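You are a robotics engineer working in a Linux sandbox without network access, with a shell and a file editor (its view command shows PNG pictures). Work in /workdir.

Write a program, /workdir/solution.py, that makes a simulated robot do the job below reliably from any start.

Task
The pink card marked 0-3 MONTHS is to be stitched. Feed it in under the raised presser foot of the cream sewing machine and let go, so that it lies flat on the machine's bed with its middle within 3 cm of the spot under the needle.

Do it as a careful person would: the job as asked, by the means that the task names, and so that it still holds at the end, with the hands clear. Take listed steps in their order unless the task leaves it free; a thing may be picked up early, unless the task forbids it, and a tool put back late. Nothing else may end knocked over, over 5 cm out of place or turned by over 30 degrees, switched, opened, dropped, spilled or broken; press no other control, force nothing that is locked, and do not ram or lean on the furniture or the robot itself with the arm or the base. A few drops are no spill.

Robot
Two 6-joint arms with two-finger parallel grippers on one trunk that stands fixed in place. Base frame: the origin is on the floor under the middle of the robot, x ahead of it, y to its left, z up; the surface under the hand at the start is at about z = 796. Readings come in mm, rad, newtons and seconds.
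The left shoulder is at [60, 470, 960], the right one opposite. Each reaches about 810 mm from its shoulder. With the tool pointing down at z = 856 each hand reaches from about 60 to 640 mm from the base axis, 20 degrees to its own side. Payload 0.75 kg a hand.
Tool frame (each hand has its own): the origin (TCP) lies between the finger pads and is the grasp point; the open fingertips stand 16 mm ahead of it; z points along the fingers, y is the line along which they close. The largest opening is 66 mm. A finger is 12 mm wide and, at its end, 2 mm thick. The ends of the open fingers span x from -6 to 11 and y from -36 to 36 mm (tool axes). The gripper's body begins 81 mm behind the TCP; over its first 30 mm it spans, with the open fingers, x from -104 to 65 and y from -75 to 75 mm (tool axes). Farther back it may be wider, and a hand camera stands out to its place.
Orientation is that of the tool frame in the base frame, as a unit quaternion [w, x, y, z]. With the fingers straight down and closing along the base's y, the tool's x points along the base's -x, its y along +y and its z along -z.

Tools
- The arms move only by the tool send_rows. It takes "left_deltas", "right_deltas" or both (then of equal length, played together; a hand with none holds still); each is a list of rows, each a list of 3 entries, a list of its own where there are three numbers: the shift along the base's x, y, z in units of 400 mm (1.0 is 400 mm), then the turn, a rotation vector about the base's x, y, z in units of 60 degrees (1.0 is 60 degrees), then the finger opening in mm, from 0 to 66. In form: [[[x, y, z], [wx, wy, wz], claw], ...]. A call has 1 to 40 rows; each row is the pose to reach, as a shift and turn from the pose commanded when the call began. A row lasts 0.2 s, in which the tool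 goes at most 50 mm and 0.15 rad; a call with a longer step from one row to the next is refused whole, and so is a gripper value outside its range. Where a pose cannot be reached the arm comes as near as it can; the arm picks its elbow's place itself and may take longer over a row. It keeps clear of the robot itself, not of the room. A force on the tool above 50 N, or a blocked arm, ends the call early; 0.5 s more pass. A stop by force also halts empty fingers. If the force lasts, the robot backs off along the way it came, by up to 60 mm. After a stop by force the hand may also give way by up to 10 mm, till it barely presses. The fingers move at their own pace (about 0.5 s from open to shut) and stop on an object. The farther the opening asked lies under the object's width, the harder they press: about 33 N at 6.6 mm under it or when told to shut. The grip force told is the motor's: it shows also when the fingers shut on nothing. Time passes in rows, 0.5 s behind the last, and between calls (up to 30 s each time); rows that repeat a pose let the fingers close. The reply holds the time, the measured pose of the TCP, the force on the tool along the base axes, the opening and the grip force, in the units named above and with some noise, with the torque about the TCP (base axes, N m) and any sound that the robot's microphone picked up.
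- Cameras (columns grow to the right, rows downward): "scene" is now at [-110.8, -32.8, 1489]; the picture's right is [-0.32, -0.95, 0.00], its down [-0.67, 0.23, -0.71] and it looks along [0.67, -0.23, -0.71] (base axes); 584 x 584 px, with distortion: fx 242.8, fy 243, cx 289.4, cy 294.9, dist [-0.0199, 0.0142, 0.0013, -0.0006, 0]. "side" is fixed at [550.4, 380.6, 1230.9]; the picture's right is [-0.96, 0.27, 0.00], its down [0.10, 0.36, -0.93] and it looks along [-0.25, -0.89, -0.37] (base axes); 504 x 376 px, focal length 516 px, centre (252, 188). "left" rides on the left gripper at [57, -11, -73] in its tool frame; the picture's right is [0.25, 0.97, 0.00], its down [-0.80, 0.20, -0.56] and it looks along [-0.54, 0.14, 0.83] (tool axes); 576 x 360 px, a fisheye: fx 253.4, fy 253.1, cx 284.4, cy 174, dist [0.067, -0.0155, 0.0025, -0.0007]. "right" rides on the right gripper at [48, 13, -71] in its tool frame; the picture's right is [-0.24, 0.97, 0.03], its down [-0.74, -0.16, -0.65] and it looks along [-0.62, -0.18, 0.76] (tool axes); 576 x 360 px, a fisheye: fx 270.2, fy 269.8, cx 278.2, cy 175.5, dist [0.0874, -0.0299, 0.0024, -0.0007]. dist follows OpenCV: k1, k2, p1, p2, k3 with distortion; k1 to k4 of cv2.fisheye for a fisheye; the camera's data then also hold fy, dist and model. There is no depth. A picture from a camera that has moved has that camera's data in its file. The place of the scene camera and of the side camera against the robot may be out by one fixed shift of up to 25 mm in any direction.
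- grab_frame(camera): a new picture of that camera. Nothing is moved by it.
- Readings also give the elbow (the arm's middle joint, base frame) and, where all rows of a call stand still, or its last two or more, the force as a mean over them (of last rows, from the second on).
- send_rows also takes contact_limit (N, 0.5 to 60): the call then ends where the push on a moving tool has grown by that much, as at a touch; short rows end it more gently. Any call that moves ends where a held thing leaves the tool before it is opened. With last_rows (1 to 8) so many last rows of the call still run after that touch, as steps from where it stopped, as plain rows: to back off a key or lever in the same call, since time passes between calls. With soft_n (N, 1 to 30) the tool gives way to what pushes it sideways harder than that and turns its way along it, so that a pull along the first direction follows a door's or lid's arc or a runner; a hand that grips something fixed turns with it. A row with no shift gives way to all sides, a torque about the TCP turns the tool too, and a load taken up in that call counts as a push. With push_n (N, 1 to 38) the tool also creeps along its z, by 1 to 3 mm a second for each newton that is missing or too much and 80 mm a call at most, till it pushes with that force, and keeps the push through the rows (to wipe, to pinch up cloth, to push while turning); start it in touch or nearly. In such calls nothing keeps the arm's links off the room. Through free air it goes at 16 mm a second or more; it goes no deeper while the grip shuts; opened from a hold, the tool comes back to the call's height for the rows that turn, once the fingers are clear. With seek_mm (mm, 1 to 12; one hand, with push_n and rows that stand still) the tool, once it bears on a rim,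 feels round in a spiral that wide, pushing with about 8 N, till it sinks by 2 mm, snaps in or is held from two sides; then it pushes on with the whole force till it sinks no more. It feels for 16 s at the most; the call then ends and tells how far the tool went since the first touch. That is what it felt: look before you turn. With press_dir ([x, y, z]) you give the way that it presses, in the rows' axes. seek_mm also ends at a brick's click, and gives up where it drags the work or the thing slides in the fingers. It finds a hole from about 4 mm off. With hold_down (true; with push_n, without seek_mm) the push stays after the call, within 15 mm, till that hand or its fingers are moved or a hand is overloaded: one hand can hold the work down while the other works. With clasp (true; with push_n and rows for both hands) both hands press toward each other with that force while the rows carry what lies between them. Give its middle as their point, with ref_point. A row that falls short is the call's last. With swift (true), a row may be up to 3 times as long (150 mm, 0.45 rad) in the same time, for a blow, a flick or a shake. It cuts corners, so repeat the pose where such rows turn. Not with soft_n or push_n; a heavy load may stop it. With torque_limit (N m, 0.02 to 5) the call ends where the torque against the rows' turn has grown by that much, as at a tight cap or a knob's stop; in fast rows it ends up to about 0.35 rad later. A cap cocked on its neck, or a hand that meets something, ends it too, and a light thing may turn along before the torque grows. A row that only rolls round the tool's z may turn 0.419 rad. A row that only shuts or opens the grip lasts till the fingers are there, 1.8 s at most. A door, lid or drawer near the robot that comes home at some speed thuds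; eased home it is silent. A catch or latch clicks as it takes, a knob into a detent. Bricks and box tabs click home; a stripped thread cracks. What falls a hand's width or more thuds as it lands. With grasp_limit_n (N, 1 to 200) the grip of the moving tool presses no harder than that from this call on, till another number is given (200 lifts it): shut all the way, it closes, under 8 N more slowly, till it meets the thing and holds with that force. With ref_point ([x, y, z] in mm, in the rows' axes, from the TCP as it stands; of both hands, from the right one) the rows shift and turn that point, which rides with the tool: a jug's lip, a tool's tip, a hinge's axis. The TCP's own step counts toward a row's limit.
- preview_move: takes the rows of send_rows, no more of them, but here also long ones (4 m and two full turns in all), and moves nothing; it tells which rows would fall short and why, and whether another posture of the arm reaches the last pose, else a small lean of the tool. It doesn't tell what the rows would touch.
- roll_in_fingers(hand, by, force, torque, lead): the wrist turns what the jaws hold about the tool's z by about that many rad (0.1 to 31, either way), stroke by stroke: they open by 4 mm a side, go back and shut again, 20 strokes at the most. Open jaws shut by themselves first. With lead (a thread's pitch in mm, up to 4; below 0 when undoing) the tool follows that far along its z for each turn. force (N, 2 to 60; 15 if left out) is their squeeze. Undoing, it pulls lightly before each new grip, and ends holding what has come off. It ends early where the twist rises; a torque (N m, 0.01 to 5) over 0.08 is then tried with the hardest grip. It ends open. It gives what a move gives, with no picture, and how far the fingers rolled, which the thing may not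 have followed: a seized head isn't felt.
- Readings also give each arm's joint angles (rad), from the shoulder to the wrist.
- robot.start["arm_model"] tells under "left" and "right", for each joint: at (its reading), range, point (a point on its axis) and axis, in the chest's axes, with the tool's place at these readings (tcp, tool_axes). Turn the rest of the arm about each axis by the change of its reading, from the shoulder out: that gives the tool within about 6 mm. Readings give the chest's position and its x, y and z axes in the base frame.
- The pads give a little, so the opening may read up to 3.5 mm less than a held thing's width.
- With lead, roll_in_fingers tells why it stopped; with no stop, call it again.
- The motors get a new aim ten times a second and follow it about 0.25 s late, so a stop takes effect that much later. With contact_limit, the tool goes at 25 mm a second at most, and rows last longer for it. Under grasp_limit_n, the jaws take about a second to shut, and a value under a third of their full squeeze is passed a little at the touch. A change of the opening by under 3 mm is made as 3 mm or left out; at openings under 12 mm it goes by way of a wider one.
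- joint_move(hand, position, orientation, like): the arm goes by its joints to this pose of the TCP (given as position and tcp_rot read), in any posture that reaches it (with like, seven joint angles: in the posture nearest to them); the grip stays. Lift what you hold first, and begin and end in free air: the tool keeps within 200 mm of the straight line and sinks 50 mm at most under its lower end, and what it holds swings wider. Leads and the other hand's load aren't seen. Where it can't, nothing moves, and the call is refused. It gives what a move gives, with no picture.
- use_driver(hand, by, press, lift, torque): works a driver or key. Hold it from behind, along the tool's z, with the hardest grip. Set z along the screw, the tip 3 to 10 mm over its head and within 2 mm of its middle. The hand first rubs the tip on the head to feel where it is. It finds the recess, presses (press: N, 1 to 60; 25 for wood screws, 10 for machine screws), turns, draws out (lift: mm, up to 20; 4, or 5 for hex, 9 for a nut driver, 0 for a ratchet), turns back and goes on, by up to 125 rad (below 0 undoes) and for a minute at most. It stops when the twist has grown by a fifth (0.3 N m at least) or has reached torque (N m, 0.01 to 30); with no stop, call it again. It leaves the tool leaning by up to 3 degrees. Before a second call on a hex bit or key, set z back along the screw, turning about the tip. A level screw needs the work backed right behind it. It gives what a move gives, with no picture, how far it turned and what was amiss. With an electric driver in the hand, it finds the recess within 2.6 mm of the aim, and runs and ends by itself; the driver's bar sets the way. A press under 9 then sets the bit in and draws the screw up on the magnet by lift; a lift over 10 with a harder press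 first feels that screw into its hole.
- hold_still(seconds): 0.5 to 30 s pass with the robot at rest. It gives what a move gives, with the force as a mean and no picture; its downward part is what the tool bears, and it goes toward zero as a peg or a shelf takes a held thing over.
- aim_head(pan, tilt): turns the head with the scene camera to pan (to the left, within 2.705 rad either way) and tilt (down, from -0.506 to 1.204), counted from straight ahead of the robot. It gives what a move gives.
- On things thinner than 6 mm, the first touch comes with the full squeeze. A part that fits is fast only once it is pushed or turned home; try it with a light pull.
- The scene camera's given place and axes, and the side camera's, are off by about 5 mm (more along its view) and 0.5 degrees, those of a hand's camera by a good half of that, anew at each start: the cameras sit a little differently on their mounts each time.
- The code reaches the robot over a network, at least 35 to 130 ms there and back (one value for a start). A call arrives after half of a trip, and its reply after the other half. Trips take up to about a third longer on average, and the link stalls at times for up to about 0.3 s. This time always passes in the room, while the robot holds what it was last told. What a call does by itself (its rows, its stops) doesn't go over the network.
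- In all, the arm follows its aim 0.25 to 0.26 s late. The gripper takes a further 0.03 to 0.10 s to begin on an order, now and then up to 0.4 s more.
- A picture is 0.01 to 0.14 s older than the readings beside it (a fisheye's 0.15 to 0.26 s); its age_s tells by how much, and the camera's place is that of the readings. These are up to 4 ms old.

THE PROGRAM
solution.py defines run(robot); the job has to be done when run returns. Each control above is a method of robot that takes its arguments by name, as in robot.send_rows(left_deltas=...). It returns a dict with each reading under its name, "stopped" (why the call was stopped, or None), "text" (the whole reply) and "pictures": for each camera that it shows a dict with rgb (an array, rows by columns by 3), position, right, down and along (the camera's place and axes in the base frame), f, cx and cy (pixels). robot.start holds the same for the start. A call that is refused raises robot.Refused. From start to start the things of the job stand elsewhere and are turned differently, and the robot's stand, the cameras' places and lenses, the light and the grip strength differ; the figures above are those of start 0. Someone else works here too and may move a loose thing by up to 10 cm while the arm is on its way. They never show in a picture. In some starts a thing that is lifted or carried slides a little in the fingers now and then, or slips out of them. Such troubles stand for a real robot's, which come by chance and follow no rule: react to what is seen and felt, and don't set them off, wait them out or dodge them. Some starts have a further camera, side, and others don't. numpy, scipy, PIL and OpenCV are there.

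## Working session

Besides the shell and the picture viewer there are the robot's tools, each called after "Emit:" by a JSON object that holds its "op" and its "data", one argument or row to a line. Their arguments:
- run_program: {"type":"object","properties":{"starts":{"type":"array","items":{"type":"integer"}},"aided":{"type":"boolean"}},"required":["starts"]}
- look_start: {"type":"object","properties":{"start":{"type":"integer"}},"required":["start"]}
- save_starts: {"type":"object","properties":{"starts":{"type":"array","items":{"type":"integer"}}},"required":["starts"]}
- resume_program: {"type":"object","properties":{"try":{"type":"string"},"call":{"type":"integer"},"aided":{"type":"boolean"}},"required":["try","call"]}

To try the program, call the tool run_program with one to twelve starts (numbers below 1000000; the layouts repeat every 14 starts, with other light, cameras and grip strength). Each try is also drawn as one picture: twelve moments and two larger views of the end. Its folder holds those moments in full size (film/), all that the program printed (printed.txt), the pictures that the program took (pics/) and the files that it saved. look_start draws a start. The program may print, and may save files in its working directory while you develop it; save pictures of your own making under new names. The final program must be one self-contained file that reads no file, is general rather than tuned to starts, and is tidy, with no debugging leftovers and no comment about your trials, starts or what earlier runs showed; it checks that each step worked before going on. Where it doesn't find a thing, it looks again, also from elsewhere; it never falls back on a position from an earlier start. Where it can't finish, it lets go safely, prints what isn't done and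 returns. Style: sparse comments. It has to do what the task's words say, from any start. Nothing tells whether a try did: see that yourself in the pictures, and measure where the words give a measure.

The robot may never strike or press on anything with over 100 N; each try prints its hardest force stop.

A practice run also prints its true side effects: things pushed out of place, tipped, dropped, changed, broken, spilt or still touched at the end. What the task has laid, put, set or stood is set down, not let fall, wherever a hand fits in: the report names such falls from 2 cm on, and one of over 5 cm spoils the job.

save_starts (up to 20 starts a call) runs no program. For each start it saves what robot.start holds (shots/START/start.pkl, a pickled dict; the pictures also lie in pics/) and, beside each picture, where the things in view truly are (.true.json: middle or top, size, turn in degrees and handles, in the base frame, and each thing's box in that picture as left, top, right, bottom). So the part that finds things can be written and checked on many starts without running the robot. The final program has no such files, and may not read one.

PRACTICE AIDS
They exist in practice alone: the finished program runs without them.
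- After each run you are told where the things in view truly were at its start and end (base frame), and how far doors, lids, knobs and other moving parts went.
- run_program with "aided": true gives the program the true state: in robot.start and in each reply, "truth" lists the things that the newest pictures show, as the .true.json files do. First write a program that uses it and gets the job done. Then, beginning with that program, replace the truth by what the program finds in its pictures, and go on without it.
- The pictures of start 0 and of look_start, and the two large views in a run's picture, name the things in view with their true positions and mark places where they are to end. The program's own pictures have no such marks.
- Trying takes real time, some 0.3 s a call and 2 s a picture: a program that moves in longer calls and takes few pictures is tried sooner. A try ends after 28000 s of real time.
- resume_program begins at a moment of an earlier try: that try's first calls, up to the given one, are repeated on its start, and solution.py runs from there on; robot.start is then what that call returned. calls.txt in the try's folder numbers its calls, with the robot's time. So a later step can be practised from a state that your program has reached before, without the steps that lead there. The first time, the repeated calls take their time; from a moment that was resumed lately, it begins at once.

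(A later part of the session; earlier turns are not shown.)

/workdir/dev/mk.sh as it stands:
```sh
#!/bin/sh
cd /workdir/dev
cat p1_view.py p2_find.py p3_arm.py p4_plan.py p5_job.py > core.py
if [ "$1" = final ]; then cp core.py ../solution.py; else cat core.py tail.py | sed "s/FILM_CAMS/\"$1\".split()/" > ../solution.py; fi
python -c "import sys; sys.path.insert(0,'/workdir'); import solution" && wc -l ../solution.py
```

```bash
cd /workdir/runs; for d in $(ls | tail -3); do echo $d; grep "plan_slide\|follow n\|see_card\|Setb" $d/trace.txt | sed 's/joints=.*press/press/' | cut -c1-220 | uniq; done
```

```text
039_start205
  see_card 1.6s (1.000 P([ 583.2 -449.6  892.3] -43.8))
  plan_slide 0.7s {arm=right press=([ 486.8 -446.4  898.8] R[30.5 45.  90. ]) width=0 stroke=[47.2 19.3  0. ] end=P([ 608.3 -447.2  892.3] -51.3) on_face=False hanging=True}
   #11 t153.6 r follow n14 [47.2 19.3  0. ] miss [-0.9 -1.3 -1.4] at [ 534.5 -409.6  897.4] w 0.0 F [-20.  -1.   2.] 
  see_card 1.5s (1.000 P([ 602.1 -452.   892.3] -62.7))
  see_card 1.6s (1.000 P([ 602.4 -451.1  892.3] -62.7))
  plan_slide 1.2s {arm=right press=([ 532.9 -450.4  881.5] R[15.5 45.  90. ]) width=66 stroke=[18.4  1.4 -0. ] end=P([ 620.8 -449.7  892.3] -62.7) on_face=True hanging=False}
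   #33 t182.0 r follow n6 [18.4  1.4  0. ] miss [ 0.3 -1.6 -0.8] at [ 553.8 -434.3  887.9] w 66.0 F [-14.  -1.   7.] 
  see_card 1.4s (1.000 P([ 622.1 -452.2  892.3] -62.8))
  see_card 1.6s (1.000 P([ 621.8 -452.5  892.3] -62.2))
040_start203
  see_card 0.5s (1.000 P([ 554.1 -303.9  984.8] -20.3))
  plan_slide 0.2s {arm=right press=([ 447.  -320.1  991.3] R[ 1.9 45.  90. ]) width=0 stroke=[41.9  2.7  0. ] end=P([ 574.8 -301.2  984.8] -19.3) on_face=False hanging=True}
   #11 t156.6 r follow n12 [41.9  2.7 -0. ] miss [ 0.7 -1.1  0.3] at [ 485.1 -318.4  991.8] w 0.0 F [-13.  -5.  -2.] 
  see_card 0.7s (1.000 P([ 576.3 -299.9  984.8] -17.8))
  see_card 0.8s (1.000 P([ 576.4 -299.9  984.8] -17.8))
041_start208
  see_card 0.8s (0.950 P([ 502.2 -164.   896.6] -58.5))
  plan_slide 0.3s {arm=right press=([ 408.6 -120.6  901.4] R[-12.1  36.   90. ]) width=0 stroke=[ 30.5 -12.6   0. ] end=P([ 513.1 -169.   896.6] -59.0) on_face=False hanging=True}
   #11 t150.3 r follow n10 [ 30.5 -12.6   0. ] miss [-6.1  4.2 -1.9] at [ 445.9 -143.5  898.3] w 0.0 F [-17. -13.   3.] 
  see_card 0.9s (1.000 P([ 515.2 -169.2  896.6] -59.8))
  see_card 1.0s (1.000 P([ 515.1 -169.3  896.6] -59.9))
  plan_slide 0.9s {arm=right press=([487.5 -84.  901.4] R[-27.1  36.   90. ]) width=0 stroke=[ 38.4 -17.    0. ] end=P([ 524.5 -177.   896.6] -67.8) on_face=False hanging=True}
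   #30 t191.1 r follow n12 [ 38.4 -17.    0. ] miss [-0.1 -0.3 -0. ] at [ 536.7 -121.   916.1] w 0.0 F [-16. -17.   0.] 
  see_card 0.9s (1.000 P([ 515.2 -170.   896.6] -59.8))
Setback: the card did not follow the finger
  see_card 0.9s (1.000 P([ 515.2 -169.3  896.6] -59.7))
  plan_slide 0.6s {arm=right press=([486.  -83.5 899.7] R[-27.1  28.   90. ]) width=0 stroke=[ 38.5 -16.9   0. ] end=P([ 524.6 -177.   896.6] -67.6) on_face=False hanging=True}
   #49 t228.7 r follow n12 [ 38.5 -16.9   0. ] miss [-2.3  4.  -0.1] at [ 527.5 -116.8  904.9] w 0.0 F [-12. -13.   3.] 
  see_card 0.7s (1.000 P([ 521.9 -182.5  896.6] -73.2))
  see_card 0.7s (1.000 P([ 521.9 -182.4  896.6] -73.2))
```

```bash
cd /workdir/dev; ./mk.sh ""; mkdir -p bak5; cp p?_*.py bak5/
```

```text
1565 ../solution.py
```

Emit:
{"op": "run_program", "data": {
  "starts": [205,300,301,302,303,304,305,306,307,308,309,310],
  "aided": true
}}

```text
start 205: the program ran to its end; ended at 173 s after 97 calls; force stops 0; side effects: none; picture: runs/042_start205/film.png
truly, at the start (base frame, mm): store card middle [581.0, -269.0, 835.0], turned -180.0 degrees; sewing machine bed top [619.0, -474.0, 901.0], turned -90.0 degrees; sewing machine sew button middle [582.0, -522.0, 1047.0], slid to -0.0 (shut 0.0, open 3.0); sewing machine foot lever middle [603.0, -406.0, 1026.0], turned to 0.1 degrees (shut 0.0, open 50.0); denim patch middle [510.0, 145.0, 835.0], its own corners [[571.0, 202.0, 835.0], [458.0, 204.0, 839.0], [450.0, 91.0, 835.0], [564.0, 89.0, 835.0]], 100% lying open; sewing machine stitch dial middle [551.0, -696.0, 987.0], turned to 0.0 degrees (shut 0.0, open 120.0); sewing machine presser foot middle [630.0, -455.0, 944.0], slid to 0.0 (shut 0.0, open 22.0);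 sewing machine middle [629.0, -570.0, 984.0], turned -90.0 degrees; fabric shaver power switch middle [662.0, -198.0, 915.0], slid to -0.0 (shut 0.0, open 13.0)
truly, at the end (base frame, mm): store card middle [609.0, -433.0, 902.0], turned 169.0 degrees; sewing machine bed top [619.0, -474.0, 901.0], turned -90.0 degrees; thermostat dial middle [301.0, 796.0, 1247.0], turned to 120.0 degrees (shut 0.0, open 240.0); sewing machine stitch dial middle [551.0, -696.0, 987.0], turned to 0.0 degrees (shut 0.0, open 120.0); sewing machine sew button middle [582.0, -522.0, 1047.0], slid to -0.0 (shut 0.0, open 3.0); hook rail second hook middle [577.0, 768.0, 1051.0], turned to 42.0 degrees (shut 0.0, open 42.0)
truly, parts that move: sewing machine sew button slides from 0 (shut) to 3 (open) mm: -0 at the start, -0 to -0 on the way, -0 at the end; sewing machine foot lever turns from 0 (shut) to 50 (open) degrees: 0.1 at the start, 0.1 to 0.1 on the way, 0.1 at the end; sewing machine stitch dial turns from 0 (shut) to 120 (open) degrees: 0 at the start, 0 to 0 on the way, 0 at the end; sewing machine presser foot slides from 0 (shut) to 22 (open) mm: 0 at the start, 0 to 0 on the way, 0 at the end; fabric shaver power switch slides from 0 (shut) to 13 (open) mm: -0 at the start, -0 to -0 on the way, -0 at the end; thermostat dial turns from 0 (shut) to 240 (open) degrees: 120 at the start, 120 to 120 on the way, 120 at the end; hook rail second hook turns from 0 (shut) to 42 (open) degrees: 42 at the start, 42 to 42 on the way, 42 at the end; sewing machine power switch slides from 0 (shut) to 13 (open) mm: -0 at the start, -0 to -0 on the way, -0 at the end
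slide take_and_feed slide Done: the card lies on the bed, its middle 21 mm from the needle.

start 300: the program ran to its end; ended at 130 s after 79 calls; force stops 0; side effects: none; picture: runs/042_start300/film.png
truly, at the start (base frame, mm): store card middle [375.0, -5.0, 920.0], turned -179.0 degrees; sewing machine bed top [497.0, -168.0, 994.0], turned -89.0 degrees; sewing machine sew button middle [456.0, -223.0, 1158.0], slid to -0.0 (shut 0.0, open 3.0); sewing machine foot lever middle [479.0, -92.0, 1134.0], turned to 0.1 degrees (shut 0.0, open 50.0); denim patch middle [363.0, 528.0, 920.0], its own corners [[431.0, 593.0, 919.0], [303.0, 592.0, 924.0], [296.0, 465.0, 919.0], [424.0, 466.0, 919.0]], 100% lying open; sewing machine needle bar middle [495.0, -146.0, 1069.0], slid to 1.0 (shut 0.0, open 29.0); sewing machine stitch dial middle [425.0, -420.0, 1091.0], turned to 0.0 degrees (shut 0.0, open 120.0); sewing machine presser foot middle [510.0, -146.0, 1042.0], slid to 0.0 (shut 0.0, open 25.0); sewing machine middle [510.0, -275.0, 1087.0], turned -89.0 degrees; belt punch lever middle [629.0, 428.0, 1170.0], turned to -0.0 degrees (shut 0.0, open 32.0); sewing machine power switch middle [413.0, -450.0, 949.0], slid to -0.0 (shut 0.0, open 15.0); blue bib middle [359.0, 744.0, 919.0], its own corners [[432.0, 824.0, 919.0], [294.0, 825.0, 919.0], [288.0, 666.0, 919.0], [426.0, 665.0, 920.0]], 100% lying open; belt punch ram middle [661.0, 429.0, 1078.0], slid to -0.0 (shut 0.0, open 41.0); sewing machine hand wheel middle [514.0, -495.0, 1150.0], turned to -0.0 degrees (shut 0.0, open 360.0); bobbin middle [565.0, 263.0, 925.0], turned 167.0 degrees; bag strap middle [645.0, 569.0, 920.0], turned -179.0 degrees
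truly, at the end (base frame, mm): store card middle [494.0, -142.0, 995.0], turned 156.0 degrees; sewing machine bed top [497.0, -168.0, 994.0], turned -89.0 degrees; sewing machine stitch dial middle [425.0, -420.0, 1091.0], turned to 0.0 degrees (shut 0.0, open 120.0); sewing machine hand wheel middle [514.0, -495.0, 1150.0], turned to 0.0 degrees (shut 0.0, open 360.0); denim patch middle [363.0, 528.0, 920.0], its own corners [[431.0, 593.0, 919.0], [303.0, 592.0, 924.0], [296.0, 465.0, 919.0], [424.0, 466.0, 919.0]], 100% lying open; blue bib middle [359.0, 744.0, 919.0], its own corners [[432.0, 824.0, 919.0], [294.0, 825.0, 919.0], [288.0, 666.0, 919.0], [426.0, 665.0, 920.0]], 100% lying open; sewing machine power switch middle [413.0, -450.0, 949.0], slid to -0.0 (shut 0.0, open 15.0); snap press lever middle [650.0, -672.0, 1170.0], turned to -0.0 degrees (shut 0.0, open 32.0)
truly, parts that move: sewing machine sew button slides from 0 (shut) to 3 (open) mm: -0 at the start, -0 to -0 on the way, -0 at the end; sewing machine foot lever turns from 0 (shut) to 50 (open) degrees: 0.1 at the start, 0.1 to 0.1 on the way, 0.1 at the end; sewing machine needle bar slides from 0 (shut) to 29 (open) mm: 1 at the start, 1 to 1.3 on the way, 1.3 at the end; sewing machine stitch dial turns from 0 (shut) to 120 (open) degrees: 0 at the start, 0 to 0 on the way, 0 at the end; sewing machine presser foot slides from 0 (shut) to 25 (open) mm: 0 at the start, 0 to 0 on the way, 0 at the end; belt punch lever turns from 0 (shut) to 32 (open) degrees: -0 at the start, -0 to -0 on the way, -0 at the end; sewing machine power switch slides from 0 (shut) to 15 (open) mm: -0 at the start, -0 to -0 on the way, -0 at the end; belt punch ram slides from 0 (shut) to 41 (open) mm: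 -0 at the start, -0 to -0 on the way, -0 at the end
slide take_and_feed Done: the card lies on the bed, its middle 4 mm from the needle.

start 301: the program ran to its end; ended at 137 s after 78 calls; force stops 0; side effects: none; picture: runs/042_start301/film.png
truly, at the start (base frame, mm): store card middle [524.0, -55.0, 910.0], turned -178.0 degrees; sewing machine bed top [584.0, -335.0, 983.0], turned -88.0 degrees; blue bib middle [427.0, 560.0, 909.0], its own corners [[497.0, 641.0, 909.0], [361.0, 638.0, 909.0], [359.0, 482.0, 909.0], [495.0, 484.0, 910.0]], 100% lying open; denim patch middle [435.0, 347.0, 910.0], its own corners [[501.0, 413.0, 909.0], [375.0, 409.0, 914.0], [371.0, 284.0, 909.0], [497.0, 287.0, 909.0]], 100% lying open; sewing machine sew button middle [545.0, -389.0, 1144.0], slid to -0.0 (shut 0.0, open 3.0); sewing machine foot lever middle [564.0, -260.0, 1121.0], turned to 0.1 degrees (shut 0.0, open 50.0); yarn winder crank middle [602.0, 606.0, 972.0], turned to -0.0 degrees (shut 0.0, open 360.0); sewing machine needle bar middle [581.0, -313.0, 1057.0], slid to 1.0 (shut 0.0, open 29.0); sewing machine presser foot middle [596.0, -313.0, 1030.0], slid to 0.0 (shut 0.0, open 24.0); sewing machine middle [599.0, -440.0, 1075.0], turned -88.0 degrees; sewing machine stitch dial middle [518.0, -584.0, 1078.0], turned to 0.0 degrees (shut 0.0, open 120.0); belt punch lever middle [700.0, 255.0, 1156.0], turned to -0.0 degrees (shut 0.0, open 32.0); yarn winder cone middle [703.0, 639.0, 1005.0], turned to -0.0 degrees (shut 0.0, open 360.0); bag strap middle [711.0, 442.0, 910.0], turned -178.0 degrees; bag strap middle [713.0, 394.0, 910.0], turned -178.0 degrees; belt punch ram middle [732.0, 257.0, 1065.0], slid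 to -0.0 (shut 0.0, open 40.0)
truly, at the end (base frame, mm): store card middle [576.0, -304.0, 984.0], turned 162.0 degrees; sewing machine bed top [584.0, -335.0, 983.0], turned -88.0 degrees; sewing machine stitch dial middle [518.0, -584.0, 1078.0], turned to 0.0 degrees (shut 0.0, open 120.0); blue bib middle [427.0, 560.0, 909.0], its own corners [[497.0, 641.0, 909.0], [361.0, 638.0, 909.0], [359.0, 482.0, 909.0], [495.0, 484.0, 910.0]], 100% lying open; sewing machine power switch middle [507.0, -614.0, 938.0], slid to -0.0 (shut 0.0, open 15.0); sewing machine sew button middle [545.0, -389.0, 1144.0], slid to -0.0 (shut 0.0, open 3.0); sewing machine middle [599.0, -440.0, 1075.0], turned -88.0 degrees; yarn winder crank middle [602.0, 606.0, 972.0], turned to -0.0 degrees (shut 0.0, open 360.0)
truly, parts that move: sewing machine sew button slides from 0 (shut) to 3 (open) mm: -0 at the start, -0 to -0 on the way, -0 at the end; sewing machine foot lever turns from 0 (shut) to 50 (open) degrees: 0.1 at the start, 0.1 to 0.1 on the way, 0.1 at the end; yarn winder crank turns from 0 (shut) to 360 (open) degrees: -0 at the start, -0 to -0 on the way, -0 at the end; sewing machine needle bar slides from 0 (shut) to 29 (open) mm: 1 at the start, 1 to 1.2 on the way, 1.2 at the end; sewing machine presser foot slides from 0 (shut) to 24 (open) mm: 0 at the start, 0 to 0 on the way, 0 at the end; sewing machine stitch dial turns from 0 (shut) to 120 (open) degrees: 0 at the start, 0 to 0 on the way, 0 at the end; belt punch lever turns from 0 (shut) to 32 (open) degrees: -0 at the start, -0 to -0 on the way, -0 at the end; yarn winder cone turns from 0 (shut) to 360 (open) degrees: -0 at the start, -0 to -0 on the way, -0 at the end
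slide take_and_feed Done: the card lies on the bed, its middle 10 mm from the needle.

start 302: the program ran to its end; ended at 157 s after 98 calls; force stops 0; side effects: none; picture: runs/042_start302/film.png
truly, at the start (base frame, mm): store card middle [348.0, -34.0, 801.0], turned -179.0 degrees; sewing machine bed top [520.0, -257.0, 865.0], turned -89.0 degrees; sewing machine sew button middle [484.0, -304.0, 1006.0], slid to -0.0 (shut 0.0, open 3.0); sewing machine foot lever middle [504.0, -191.0, 986.0], turned to 0.1 degrees (shut 0.0, open 50.0); sewing machine stitch dial middle [456.0, -473.0, 949.0], turned to 0.0 degrees (shut 0.0, open 120.0); sewing machine needle bar middle [518.0, -238.0, 929.0], slid to 1.0 (shut 0.0, open 25.0); sewing machine middle [530.0, -349.0, 945.0], turned -89.0 degrees; sewing machine presser foot middle [531.0, -238.0, 906.0], slid to 0.0 (shut 0.0, open 21.0); bobbin middle [543.0, 140.0, 805.0], turned 174.0 degrees; fabric shaver power switch middle [647.0, 18.0, 879.0], slid to -0.0 (shut 0.0, open 13.0); bobbin middle [620.0, 75.0, 805.0], turned 153.0 degrees; sewing machine power switch middle [446.0, -499.0, 826.0], slid to -0.0 (shut 0.0, open 13.0); fabric shaver middle [663.0, -2.0, 863.0], turned -142.0 degrees; denim patch middle [408.0, 343.0, 801.0], its own corners [[466.0, 398.0, 801.0], [356.0, 398.0, 805.0], [350.0, 289.0, 801.0], [460.0, 289.0, 801.0]], 100% lying open
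truly, at the end (base frame, mm): store card middle [512.0, -232.0, 866.0], turned 127.0 degrees; sewing machine bed top [520.0, -257.0, 865.0], turned -89.0 degrees; sewing machine hand wheel middle [533.0, -538.0, 1000.0], turned to 0.0 degrees (shut 0.0, open 360.0); sewing machine stitch dial middle [456.0, -473.0, 949.0], turned to 0.0 degrees (shut 0.0, open 120.0)
truly, parts that move: sewing machine sew button slides from 0 (shut) to 3 (open) mm: -0 at the start, -0 to -0 on the way, -0 at the end; sewing machine foot lever turns from 0 (shut) to 50 (open) degrees: 0.1 at the start, 0.1 to 0.1 on the way, 0.1 at the end; sewing machine stitch dial turns from 0 (shut) to 120 (open) degrees: 0 at the start, 0 to 0 on the way, 0 at the end; sewing machine needle bar slides from 0 (shut) to 25 (open) mm: 1 at the start, 1 to 1.3 on the way, 1.3 at the end; sewing machine presser foot slides from 0 (shut) to 21 (open) mm: 0 at the start, 0 to 0 on the way, 0 at the end; fabric shaver power switch slides from 0 (shut) to 13 (open) mm: -0 at the start, -0 to -0 on the way, -0 at the end; sewing machine power switch slides from 0 (shut) to 13 (open) mm: -0 at the start, -0 to -0 on the way, -0 at the end; sewing machine hand wheel turns from 0 (shut) to 360 (open) degrees: -0 at the start, -0 to -0 on the way, 0 at the end
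slide Setback: the card did not follow the finger. slide take_and_feed Done: the card lies on the bed, its middle 8 mm from the needle.

start 303: the program ran to its end; ended at 212 s after 119 calls; force stops 0; side effects: none; picture: runs/042_start303/film.png
truly, at the start (base frame, mm): store card middle [581.0, -269.0, 835.0], turned -180.0 degrees; sewing machine bed top [619.0, -474.0, 901.0], turned -90.0 degrees; blue bib middle [510.0, 337.0, 835.0], its own corners [[576.0, 408.0, 835.0], [453.0, 410.0, 835.0], [446.0, 269.0, 835.0], [569.0, 267.0, 836.0]], 100% lying open; sewing machine foot lever middle [603.0, -406.0, 1026.0], turned to 0.1 degrees (shut 0.0, open 50.0); sewing machine sew button middle [582.0, -522.0, 1047.0], slid to -0.0 (shut 0.0, open 3.0); hook rail second hook middle [577.0, 768.0, 1051.0], turned to 42.0 degrees (shut 0.0, open 42.0); yarn winder crank middle [670.0, 373.0, 891.0], turned to -0.0 degrees (shut 0.0, open 360.0); sewing machine needle bar middle [617.0, -455.0, 968.0], slid to 1.0 (shut 0.0, open 26.0); sewing machine presser foot middle [630.0, -455.0, 944.0], slid to 0.0 (shut 0.0, open 22.0); yarn winder cone middle [761.0, 398.0, 921.0], turned to -0.0 degrees (shut 0.0, open 360.0); hook rail third hook middle [640.0, 801.0, 1066.0], turned to 0.0 degrees (shut 0.0, open 42.0); denim patch middle [510.0, 145.0, 835.0], its own corners [[571.0, 202.0, 835.0], [458.0, 204.0, 839.0], [450.0, 91.0, 835.0], [564.0, 89.0, 835.0]], 100% lying open; fabric shaver power switch middle [662.0, -198.0, 915.0], slid to -0.0 (shut 0.0, open 13.0); sewing machine middle [629.0, -570.0, 984.0], turned -90.0 degrees; sewing machine stitch dial middle [551.0, -696.0, 987.0], turned to 0.0 degrees (shut 0.0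, open 120.0)
truly, at the end (base frame, mm): store card middle [616.0, -450.0, 902.0], turned 160.0 degrees; sewing machine bed top [619.0, -474.0, 901.0], turned -90.0 degrees; sewing machine stitch dial middle [551.0, -696.0, 987.0], turned to 0.0 degrees (shut 0.0, open 120.0); sewing machine sew button middle [582.0, -522.0, 1047.0], slid to -0.0 (shut 0.0, open 3.0); hook rail second hook middle [577.0, 768.0, 1051.0], turned to 42.0 degrees (shut 0.0, open 42.0)
truly, parts that move: sewing machine foot lever turns from 0 (shut) to 50 (open) degrees: 0.1 at the start, 0.1 to 0.1 on the way, 0.1 at the end; sewing machine sew button slides from 0 (shut) to 3 (open) mm: -0 at the start, -0 to -0 on the way, -0 at the end; hook rail second hook turns from 0 (shut) to 42 (open) degrees: 42 at the start, 42 to 42 on the way, 42 at the end; yarn winder crank turns from 0 (shut) to 360 (open) degrees: -0 at the start, -0 to -0 on the way, -0 at the end; sewing machine needle bar slides from 0 (shut) to 26 (open) mm: 1 at the start, 1 to 1.3 on the way, 1.3 at the end; sewing machine presser foot slides from 0 (shut) to 22 (open) mm: 0 at the start, 0 to 0 on the way, 0 at the end; yarn winder cone turns from 0 (shut) to 360 (open) degrees: -0 at the start, -0 to -0 on the way, -0 at the end; hook rail third hook turns from 0 (shut) to 42 (open) degrees: 0 at the start, 0 to 0 on the way, 0 at the end
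slide slide Setback: the card did not follow the finger. slide take_and_feed Done: the card lies on the bed, its middle 3 mm from the needle.

start 304: the program ran to its end; ended at 180 s after 100 calls; force stops 0; side effects: none; picture: runs/042_start304/film.png
truly, at the start (base frame, mm): store card middle [438.0, -43.0, 933.0], turned 179.0 degrees; sewing machine bed top [500.0, -272.0, 1007.0], turned -91.0 degrees; sewing machine sew button middle [457.0, -325.0, 1171.0], slid to -0.0 (shut 0.0, open 3.0); sewing machine foot lever middle [485.0, -196.0, 1147.0], turned to 0.1 degrees (shut 0.0, open 50.0); sewing machine needle bar middle [499.0, -251.0, 1082.0], slid to 1.0 (shut 0.0, open 29.0); denim patch middle [394.0, 426.0, 933.0], its own corners [[465.0, 488.0, 933.0], [338.0, 492.0, 938.0], [326.0, 366.0, 933.0], [453.0, 361.0, 933.0]], 100% lying open; sewing machine presser foot middle [514.0, -251.0, 1055.0], slid to 0.0 (shut 0.0, open 25.0); blue bib middle [400.0, 641.0, 933.0], its own corners [[475.0, 718.0, 933.0], [338.0, 724.0, 933.0], [326.0, 566.0, 933.0], [463.0, 560.0, 934.0]], 100% lying open; sewing machine middle [509.0, -380.0, 1100.0], turned -91.0 degrees; sewing machine stitch dial middle [418.0, -520.0, 1104.0], turned to 0.0 degrees (shut 0.0, open 120.0); yarn winder crank middle [580.0, 676.0, 997.0], turned to -0.0 degrees (shut 0.0, open 360.0); belt punch lever middle [656.0, 316.0, 1183.0], turned to -0.0 degrees (shut 0.0, open 32.0); sewing machine power switch middle [405.0, -550.0, 962.0], slid to -0.0 (shut 0.0, open 15.0); belt punch ram middle [688.0, 315.0, 1091.0], slid to -0.0 (shut 0.0, open 41.0); fabric shaver power switch middle [585.0, 39.0, 1024.0], slid to -0.0 (shut 0.0, open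 15.0); bag strap middle [678.0, 455.0, 934.0], turned 179.0 degrees
truly, at the end (base frame, mm): store card middle [496.0, -248.0, 1009.0], turned 149.0 degrees; sewing machine bed top [500.0, -272.0, 1007.0], turned -91.0 degrees; sewing machine stitch dial middle [418.0, -520.0, 1104.0], turned to 0.0 degrees (shut 0.0, open 120.0); sewing machine power switch middle [405.0, -550.0, 962.0], slid to -0.0 (shut 0.0, open 15.0); blue bib middle [400.0, 641.0, 933.0], its own corners [[475.0, 718.0, 933.0], [338.0, 724.0, 933.0], [326.0, 566.0, 933.0], [463.0, 560.0, 934.0]], 100% lying open; sewing machine sew button middle [457.0, -325.0, 1171.0], slid to -0.0 (shut 0.0, open 3.0); denim patch middle [394.0, 426.0, 933.0], its own corners [[465.0, 488.0, 933.0], [338.0, 492.0, 938.0], [326.0, 366.0, 933.0], [453.0, 361.0, 933.0]], 100% lying open; sewing machine middle [509.0, -380.0, 1100.0], turned -91.0 degrees; yarn winder crank middle [580.0, 676.0, 997.0], turned to -0.0 degrees (shut 0.0, open 360.0); snap press lever middle [631.0, -781.0, 1183.0], turned to -0.0 degrees (shut 0.0, open 32.0)
truly, parts that move: sewing machine sew button slides from 0 (shut) to 3 (open) mm: -0 at the start, -0 to -0 on the way, -0 at the end; sewing machine foot lever turns from 0 (shut) to 50 (open) degrees: 0.1 at the start, 0.1 to 0.1 on the way, 0.1 at the end; sewing machine needle bar slides from 0 (shut) to 29 (open) mm: 1 at the start, 1 to 1.3 on the way, 1.3 at the end; sewing machine presser foot slides from 0 (shut) to 25 (open) mm: 0 at the start, 0 to 0 on the way, 0 at the end; sewing machine stitch dial turns from 0 (shut) to 120 (open) degrees: 0 at the start, 0 to 0 on the way, 0 at the end; yarn winder crank turns from 0 (shut) to 360 (open) degrees: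 -0 at the start, -0 to -0 on the way, -0 at the end; belt punch lever turns from 0 (shut) to 32 (open) degrees: -0 at the start, -0 to -0 on the way, -0 at the end; sewing machine power switch slides from 0 (shut) to 15 (open) mm: -0 at the start, -0 to -0 on the way, -0 at the end
slide slide take_and_feed Done: the card lies on the bed, its middle 2 mm from the needle.

start 305: the program ran to its end; ended at 117 s after 73 calls; force stops 0; side effects: none; picture: runs/042_start305/film.png
truly, at the start (base frame, mm): store card middle [568.0, -347.0, 925.0], turned -174.0 degrees; sewing machine bed top [632.0, -616.0, 999.0], turned -84.0 degrees; sewing machine foot lever middle [608.0, -542.0, 1138.0], turned to 0.1 degrees (shut 0.0, open 50.0); blue bib middle [422.0, 276.0, 925.0], its own corners [[487.0, 362.0, 925.0], [351.0, 352.0, 925.0], [358.0, 194.0, 925.0], [495.0, 204.0, 926.0]], 100% lying open; hook rail second hook middle [449.0, 764.0, 1167.0], turned to 42.0 degrees (shut 0.0, open 42.0); hook rail first hook middle [375.0, 793.0, 1183.0], turned to 0.0 degrees (shut 0.0, open 42.0); yarn winder crank middle [596.0, 333.0, 988.0], turned to -0.0 degrees (shut 0.0, open 360.0); sewing machine needle bar middle [628.0, -594.0, 1074.0], slid to 1.0 (shut 0.0, open 29.0); sewing machine sew button middle [596.0, -673.0, 1162.0], slid to -0.0 (shut 0.0, open 3.0); sewing machine presser foot middle [643.0, -593.0, 1047.0], slid to 0.0 (shut 0.0, open 25.0); hook rail third hook middle [516.0, 807.0, 1183.0], turned to 0.0 degrees (shut 0.0, open 42.0); yarn winder cone middle [695.0, 372.0, 1022.0], turned to -0.0 degrees (shut 0.0, open 360.0); fabric shaver power switch middle [669.0, -266.0, 1015.0], slid to -0.0 (shut 0.0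, open 15.0); hook rail middle hook middle [586.0, 814.0, 1183.0], turned to 0.0 degrees (shut 0.0, open 42.0)
truly, at the end (base frame, mm): store card middle [630.0, -596.0, 1000.0], turned 177.0 degrees; sewing machine bed top [633.0, -616.0, 999.0], turned -84.0 degrees; hook rail first hook middle [375.0, 793.0, 1183.0], turned to 0.0 degrees (shut 0.0, open 42.0); hook rail second hook middle [449.0, 764.0, 1167.0], turned to 42.0 degrees (shut 0.0, open 42.0); hook rail third hook middle [516.0, 807.0, 1183.0], turned to 0.0 degrees (shut 0.0, open 42.0); sewing machine sew button middle [596.0, -673.0, 1162.0], slid to -0.0 (shut 0.0, open 3.0); sewing machine foot lever middle [608.0, -542.0, 1138.0], turned to 0.1 degrees (shut 0.0, open 50.0); hook rail middle hook middle [586.0, 814.0, 1183.0], turned to 0.0 degrees (shut 0.0, open 42.0); sewing machine needle bar middle [628.0, -595.0, 1073.0], slid to 1.3 (shut 0.0, open 29.0); sewing machine stitch dial middle [581.0, -871.0, 1095.0], turned to 0.0 degrees (shut 0.0, open 120.0)
truly, parts that move: sewing machine foot lever turns from 0 (shut) to 50 (open) degrees: 0.1 at the start, 0.1 to 0.1 on the way, 0.1 at the end; hook rail second hook turns from 0 (shut) to 42 (open) degrees: 42 at the start, 42 to 42 on the way, 42 at the end; hook rail first hook turns from 0 (shut) to 42 (open) degrees: 0 at the start, 0 to 0 on the way, 0 at the end; yarn winder crank turns from 0 (shut) to 360 (open) degrees: -0 at the start, -0 to -0 on the way, -0 at the end; sewing machine needle bar slides from 0 (shut) to 29 (open) mm: 1 at the start, 1 to 1.3 on the way, 1.3 at the end; sewing machine sew button slides from 0 (shut) to 3 (open) mm: -0 at the start, -0 to -0 on the way, -0 at the end; sewing machine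 presser foot slides from 0 (shut) to 25 (open) mm: 0 at the start, 0 to 0 on the way, 0 at the end; hook rail third hook turns from 0 (shut) to 42 (open) degrees: 0 at the start, 0 to 0 on the way, 0 at the end
slide take_and_feed Done: the card lies on the bed, its middle 3 mm from the needle.

start 306: the program ran to its end; ended at 198 s after 130 calls; force stops 0; side effects: none; picture: runs/042_start306/film.png
truly, at the start (base frame, mm): store card middle [354.0, -24.0, 833.0], turned -178.0 degrees; sewing machine bed top [538.0, -216.0, 898.0], turned -88.0 degrees; sewing machine sew button middle [503.0, -265.0, 1044.0], slid to -0.0 (shut 0.0, open 3.0); sewing machine foot lever middle [520.0, -149.0, 1023.0], turned to 0.1 degrees (shut 0.0, open 50.0); sewing machine needle bar middle [536.0, -197.0, 965.0], slid to 1.0 (shut 0.0, open 26.0); sewing machine presser foot middle [549.0, -196.0, 941.0], slid to 0.0 (shut 0.0, open 22.0); sewing machine middle [552.0, -311.0, 981.0], turned -88.0 degrees; sewing machine stitch dial middle [479.0, -441.0, 985.0], turned to 0.0 degrees (shut 0.0, open 120.0); bobbin middle [571.0, 151.0, 837.0], turned 139.0 degrees; fabric shaver power switch middle [652.0, 66.0, 913.0], slid to -0.0 (shut 0.0, open 13.0); bobbin middle [626.0, 126.0, 837.0], turned -127.0 degrees; sewing machine power switch middle [469.0, -468.0, 858.0], slid to -0.0 (shut 0.0, open 13.0); sewing machine hand wheel middle [559.0, -506.0, 1037.0], turned to -0.0 degrees (shut 0.0, open 360.0); fabric shaver middle [675.0, 54.0, 896.0], turned -118.0 degrees; denim patch middle [406.0, 399.0, 833.0], its own corners [[465.0, 458.0, 832.0], [351.0, 455.0, 836.0], [348.0, 342.0, 832.0], [461.0, 345.0, 832.0]], 100% lying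 open; belt punch lever middle [644.0, 316.0, 1055.0], turned to -0.0 degrees (shut 0.0, open 32.0)
truly, at the end (base frame, mm): store card middle [536.0, -180.0, 900.0], turned 116.0 degrees; sewing machine bed top [538.0, -216.0, 898.0], turned -88.0 degrees; sewing machine stitch dial middle [479.0, -441.0, 985.0], turned to 0.0 degrees (shut 0.0, open 120.0); sewing machine hand wheel middle [559.0, -506.0, 1037.0], turned to 0.0 degrees (shut 0.0, open 360.0); blue bib middle [398.0, 591.0, 832.0], its own corners [[462.0, 664.0, 832.0], [339.0, 662.0, 832.0], [337.0, 521.0, 832.0], [460.0, 523.0, 833.0]], 100% lying open
truly, parts that move: sewing machine sew button slides from 0 (shut) to 3 (open) mm: -0 at the start, -0 to -0 on the way, -0 at the end; sewing machine foot lever turns from 0 (shut) to 50 (open) degrees: 0.1 at the start, 0.1 to 0.1 on the way, 0.1 at the end; sewing machine needle bar slides from 0 (shut) to 26 (open) mm: 1 at the start, 1 to 1.3 on the way, 1.3 at the end; sewing machine presser foot slides from 0 (shut) to 22 (open) mm: 0 at the start, 0 to 0 on the way, 0 at the end; sewing machine stitch dial turns from 0 (shut) to 120 (open) degrees: 0 at the start, 0 to 0 on the way, 0 at the end; fabric shaver power switch slides from 0 (shut) to 13 (open) mm: -0 at the start, -0 to -0 on the way, -0 at the end; sewing machine power switch slides from 0 (shut) to 13 (open) mm: -0 at the start, -0 to -0 on the way, -0 at the end; sewing machine hand wheel turns from 0 (shut) to 360 (open) degrees: -0 at the start, -0 to -0 on the way, 0 at the end
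slide slide slide take_and_feed Done: the card lies on the bed, its middle 16 mm from the needle.

start 307: the program ran to its end; ended at 139 s after 77 calls; force stops 0; side effects: none; picture: runs/042_start307/film.png
truly, at the start (base frame, mm): store card middle [657.0, -218.0, 812.0], turned 180.0 degrees; sewing machine bed top [719.0, -468.0, 877.0], turned -90.0 degrees; blue bib middle [617.0, 335.0, 811.0], its own corners [[682.0, 405.0, 811.0], [561.0, 408.0, 811.0], [553.0, 268.0, 812.0], [674.0, 265.0, 812.0]], 100% lying open; sewing machine foot lever middle [704.0, -401.0, 1000.0], turned to 0.1 degrees (shut 0.0, open 50.0); sewing machine sew button middle [682.0, -515.0, 1021.0], slid to -0.0 (shut 0.0, open 3.0); hook rail first hook middle [624.0, 794.0, 1040.0], turned to 0.0 degrees (shut 0.0, open 42.0); hook rail second hook middle [686.0, 761.0, 1026.0], turned to 42.0 degrees (shut 0.0, open 42.0); sewing machine needle bar middle [717.0, -449.0, 943.0], slid to 1.0 (shut 0.0, open 26.0); sewing machine presser foot middle [730.0, -449.0, 919.0], slid to 0.0 (shut 0.0, open 22.0); yarn winder crank middle [775.0, 369.0, 868.0], turned to -0.0 degrees (shut 0.0, open 360.0)
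truly, at the end (base frame, mm): store card middle [714.0, -439.0, 878.0], turned 153.0 degrees; sewing machine bed top [719.0, -468.0, 877.0], turned -90.0 degrees
truly, parts that move: sewing machine foot lever turns from 0 (shut) to 50 (open) degrees: 0.1 at the start, 0.1 to 0.1 on the way, 0.1 at the end; sewing machine sew button slides from 0 (shut) to 3 (open) mm: -0 at the start, -0 to -0 on the way, -0 at the end; hook rail first hook turns from 0 (shut) to 42 (open) degrees: 0 at the start, 0 to 0 on the way, 0 at the end; hook rail second hook turns from 0 (shut) to 42 (open) degrees: 42 at the start, 42 to 42 on the way, 42 at the end; sewing machine needle bar slides from 0 (shut) to 26 (open) mm: 1 at the start, 1 to 1.3 on the way, 1.3 at the end; sewing machine presser foot slides from 0 (shut) to 22 (open) mm: 0 at the start, 0 to 0 on the way, 0 at the end; yarn winder crank turns from 0 (shut) to 360 (open) degrees: -0 at the start, -0 to -0 on the way, -0 at the end; fabric shaver power switch slides from 0 (shut) to 13 (open) mm: -0 at the start, -0 to -0 on the way, -0 at the end
slide take_and_feed Done: the card lies on the bed, its middle 10 mm from the needle.

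start 308: the program ran to its end; ended at 289 s after 168 calls; force stops 1, the hardest at 55 N; side effects: none; picture: runs/042_start308/film.png
truly, at the start (base frame, mm): store card middle [335.0, -176.0, 797.0], turned 177.0 degrees; sewing machine bed top [499.0, -446.0, 861.0], turned -93.0 degrees; blue bib middle [432.0, 346.0, 797.0], its own corners [[500.0, 411.0, 797.0], [381.0, 420.0, 797.0], [367.0, 283.0, 797.0], [486.0, 275.0, 798.0]], 100% lying open; sewing machine sew button middle [461.0, -491.0, 1003.0], slid to -0.0 (shut 0.0, open 3.0); sewing machine foot lever middle [488.0, -380.0, 982.0], turned to 0.1 degrees (shut 0.0, open 50.0); yarn winder crank middle [589.0, 373.0, 852.0], turned to -0.0 degrees (shut 0.0, open 360.0); hook rail second hook middle [518.0, 761.0, 1007.0], turned to 42.0 degrees (shut 0.0, open 42.0); hook rail first hook middle [458.0, 795.0, 1021.0], turned to 0.0 degrees (shut 0.0, open 42.0); yarn winder cone middle [679.0, 393.0, 881.0], turned to -0.0 degrees (shut 0.0, open 360.0); sewing machine presser foot middle [512.0, -428.0, 903.0], slid to 0.0 (shut 0.0, open 21.0); hook rail third hook middle [581.0, 789.0, 1021.0], turned to 0.0 degrees (shut 0.0, open 42.0); sewing machine middle [504.0, -539.0, 942.0], turned -93.0 degrees; sewing machine stitch dial middle [423.0, -658.0, 945.0], turned to 0.0 degrees (shut 0.0, open 120.0); denim patch middle [423.0, 160.0, 797.0], its own corners [[486.0, 212.0, 797.0], [376.0, 219.0, 801.0], [363.0, 110.0, 797.0], [473.0, 103.0, 797.0]], 100% lying open; hook rail middle hook middle [642.0, 786.0, 1021.0], turned to 0.0 degrees (shut 0.0, open 42.0); bag strap middle [671.0, 221.0, 798.0], turned 177.0 degrees
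truly, at the end (base frame, mm): store card middle [487.0, -409.0, 862.0], turned 92.0 degrees; sewing machine bed top [501.0, -446.0, 861.0], turned -93.0 degrees; sewing machine stitch dial middle [423.0, -658.0, 945.0], turned to 0.0 degrees (shut 0.0, open 120.0); hook rail first hook middle [458.0, 795.0, 1021.0], turned to 0.0 degrees (shut 0.0, open 42.0); sewing machine sew button middle [462.0, -490.0, 1003.0], slid to -0.0 (shut 0.0, open 3.0); sewing machine hand wheel middle [495.0, -728.0, 996.0], turned to 0.0 degrees (shut 0.0, open 360.0); hook rail second hook middle [518.0, 761.0, 1007.0], turned to 42.0 degrees (shut 0.0, open 42.0); sewing machine middle [505.0, -539.0, 942.0], turned -93.0 degrees; hook rail third hook middle [581.0, 789.0, 1021.0], turned to 0.0 degrees (shut 0.0, open 42.0); sewing machine foot lever middle [490.0, -380.0, 982.0], turned to 0.1 degrees (shut 0.0, open 50.0); sewing machine power switch middle [411.0, -683.0, 822.0], slid to -0.0 (shut 0.0, open 13.0)
truly, parts that move: sewing machine sew button slides from 0 (shut) to 3 (open) mm: -0 at the start, -0 to -0 on the way, -0 at the end; sewing machine foot lever turns from 0 (shut) to 50 (open) degrees: 0.1 at the start, 0.1 to 0.1 on the way, 0.1 at the end; yarn winder crank turns from 0 (shut) to 360 (open) degrees: -0 at the start, -0 to -0 on the way, -0 at the end; hook rail second hook turns from 0 (shut) to 42 (open) degrees: 42 at the start, 42 to 42 on the way, 42 at the end; hook rail first hook turns from 0 (shut) to 42 (open) degrees: 0 at the start, 0 to 0 on the way, 0 at the end; yarn winder cone turns from 0 (shut) to 360 (open) degrees: -0 at the start, -0 to -0 on the way, -0 at the end; sewing machine presser foot slides from 0 (shut) to 21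 (open) mm: 0 at the start, 0 to 0 on the way, 0 at the end; hook rail third hook turns from 0 (shut) to 42 (open) degrees: 0 at the start, 0 to 0 on the way, 0 at the end
slide Setback: the card did not follow the finger. slide slide take_and_feed slide Setback: the card did not follow the finger. slide Setback: a move ended early: stopped in row 11 (right hand): the force on the tool passed its limit at 55 N (the readings are from after the stop); the commanded pose is now the measured one. Done: the card lies on the bed, its middle 23 mm from the needle.

start 309: the program ran to its end; ended at 166 s after 101 calls; force stops 0; side effects: none; picture: runs/042_start309/film.png
truly, at the start (base frame, mm): store card middle [760.0, -286.0, 840.0], turned 175.0 degrees; sewing machine bed top [803.0, -512.0, 907.0], turned -95.0 degrees
truly, at the end (base frame, mm): store card middle [797.0, -477.0, 908.0], turned 146.0 degrees; sewing machine bed top [803.0, -512.0, 907.0], turned -95.0 degrees
truly, parts that move: sewing machine foot lever turns from 0 (shut) to 50 (open) degrees: 0.1 at the start, 0.1 to 0.1 on the way, 0.1 at the end; sewing machine needle bar slides from 0 (shut) to 26 (open) mm: 1 at the start, 1 to 1.2 on the way, 1.2 at the end; sewing machine presser foot slides from 0 (shut) to 22 (open) mm: 0 at the start, 0 to 0 on the way, 0 at the end; sewing machine sew button slides from 0 (shut) to 3 (open) mm: -0 at the start, -0 to -0 on the way, -0 at the end; fabric shaver power switch slides from 0 (shut) to 14 (open) mm: -0 at the start, -0 to -0 on the way, -0 at the end; sewing machine stitch dial turns from 0 (shut) to 120 (open) degrees: 0 at the start, 0 to 0 on the way, 0 at the end; sewing machine power switch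 slides from 0 (shut) to 14 (open) mm: -0 at the start, -0 to -0 on the way, -0 at the end; belt punch ram slides from 0 (shut) to 37 (open) mm: -0 at the start, -0 to -0 on the way, -0 at the end
slide slide take_and_feed Done: the card lies on the bed, its middle 15 mm from the needle.

start 310: the program ran to its end; ended at 195 s after 112 calls; force stops 0; side effects: none; picture: runs/042_start310/film.png
truly, at the start (base frame, mm): store card middle [517.0, -226.0, 807.0], turned 173.0 degrees; sewing machine bed top [490.0, -482.0, 871.0], turned -97.0 degrees; sewing machine sew button middle [448.0, -524.0, 1013.0], slid to -0.0 (shut 0.0, open 3.0); sewing machine foot lever middle [483.0, -415.0, 992.0], turned to 0.1 degrees (shut 0.0, open 50.0); blue bib middle [481.0, 314.0, 806.0], its own corners [[554.0, 375.0, 806.0], [435.0, 392.0, 806.0], [412.0, 256.0, 806.0], [530.0, 239.0, 807.0]], 100% lying open; sewing machine presser foot middle [503.0, -465.0, 912.0], slid to 0.0 (shut 0.0, open 21.0); hook rail second hook middle [597.0, 723.0, 1017.0], turned to 42.0 degrees (shut 0.0, open 42.0); hook rail first hook middle [540.0, 762.0, 1031.0], turned to 0.0 degrees (shut 0.0, open 42.0); yarn winder crank middle [640.0, 329.0, 861.0], turned to -0.0 degrees (shut 0.0, open 360.0); sewing machine middle [488.0, -576.0, 951.0], turned -97.0 degrees; sewing machine stitch dial middle [397.0, -689.0, 955.0], turned to 0.0 degrees (shut 0.0, open 120.0); yarn winder cone middle [732.0, 343.0, 891.0], turned to -0.0 degrees (shut 0.0, open 360.0); denim patch middle [459.0, 129.0, 807.0], its own corners [[525.0, 177.0, 806.0], [415.0, 191.0, 810.0], [394.0, 84.0, 806.0], [504.0, 68.0, 806.0]], 100% lying open; hook rail middle hook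 middle [724.0, 739.0, 1031.0], turned to 0.0 degrees (shut 0.0, open 42.0); sewing machine power switch middle [384.0, -714.0, 832.0], slid to -0.0 (shut 0.0, open 13.0)
truly, at the end (base frame, mm): store card middle [493.0, -459.0, 872.0], turned 76.0 degrees; sewing machine bed top [490.0, -482.0, 871.0], turned -97.0 degrees; sewing machine sew button middle [448.0, -524.0, 1013.0], slid to -0.0 (shut 0.0, open 3.0); sewing machine stitch dial middle [397.0, -689.0, 955.0], turned to 0.0 degrees (shut 0.0, open 120.0); sewing machine hand wheel middle [465.0, -764.0, 1006.0], turned to -0.0 degrees (shut 0.0, open 360.0); hook rail first hook middle [540.0, 762.0, 1031.0], turned to 0.0 degrees (shut 0.0, open 42.0); sewing machine middle [488.0, -576.0, 951.0], turned -97.0 degrees; sewing machine foot lever middle [483.0, -415.0, 992.0], turned to 0.1 degrees (shut 0.0, open 50.0); hook rail second hook middle [597.0, 723.0, 1017.0], turned to 42.0 degrees (shut 0.0, open 42.0); sewing machine power switch middle [384.0, -714.0, 832.0], slid to -0.0 (shut 0.0, open 13.0)
truly, parts that move: sewing machine sew button slides from 0 (shut) to 3 (open) mm: -0 at the start, -0 to -0 on the way, -0 at the end; sewing machine foot lever turns from 0 (shut) to 50 (open) degrees: 0.1 at the start, 0.1 to 0.1 on the way, 0.1 at the end; sewing machine presser foot slides from 0 (shut) to 21 (open) mm: 0 at the start, 0 to 0 on the way, 0 at the end; hook rail second hook turns from 0 (shut) to 42 (open) degrees: 42 at the start, 42 to 42 on the way, 42 at the end; hook rail first hook turns from 0 (shut) to 42 (open) degrees: 0 at the start, 0 to 0 on the way, 0 at the end; yarn winder crank turns from 0 (shut) to 360 (open) degrees: -0 at the start, -0 to -0 on the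 way, -0 at the end; sewing machine stitch dial turns from 0 (shut) to 120 (open) degrees: 0 at the start, 0 to 0 on the way, 0 at the end; yarn winder cone turns from 0 (shut) to 360 (open) degrees: -0 at the start, -0 to -0 on the way, -0 at the end
slide slide slide take_and_feed Done: the card lies on the bed, its middle 5 mm from the needle.
```

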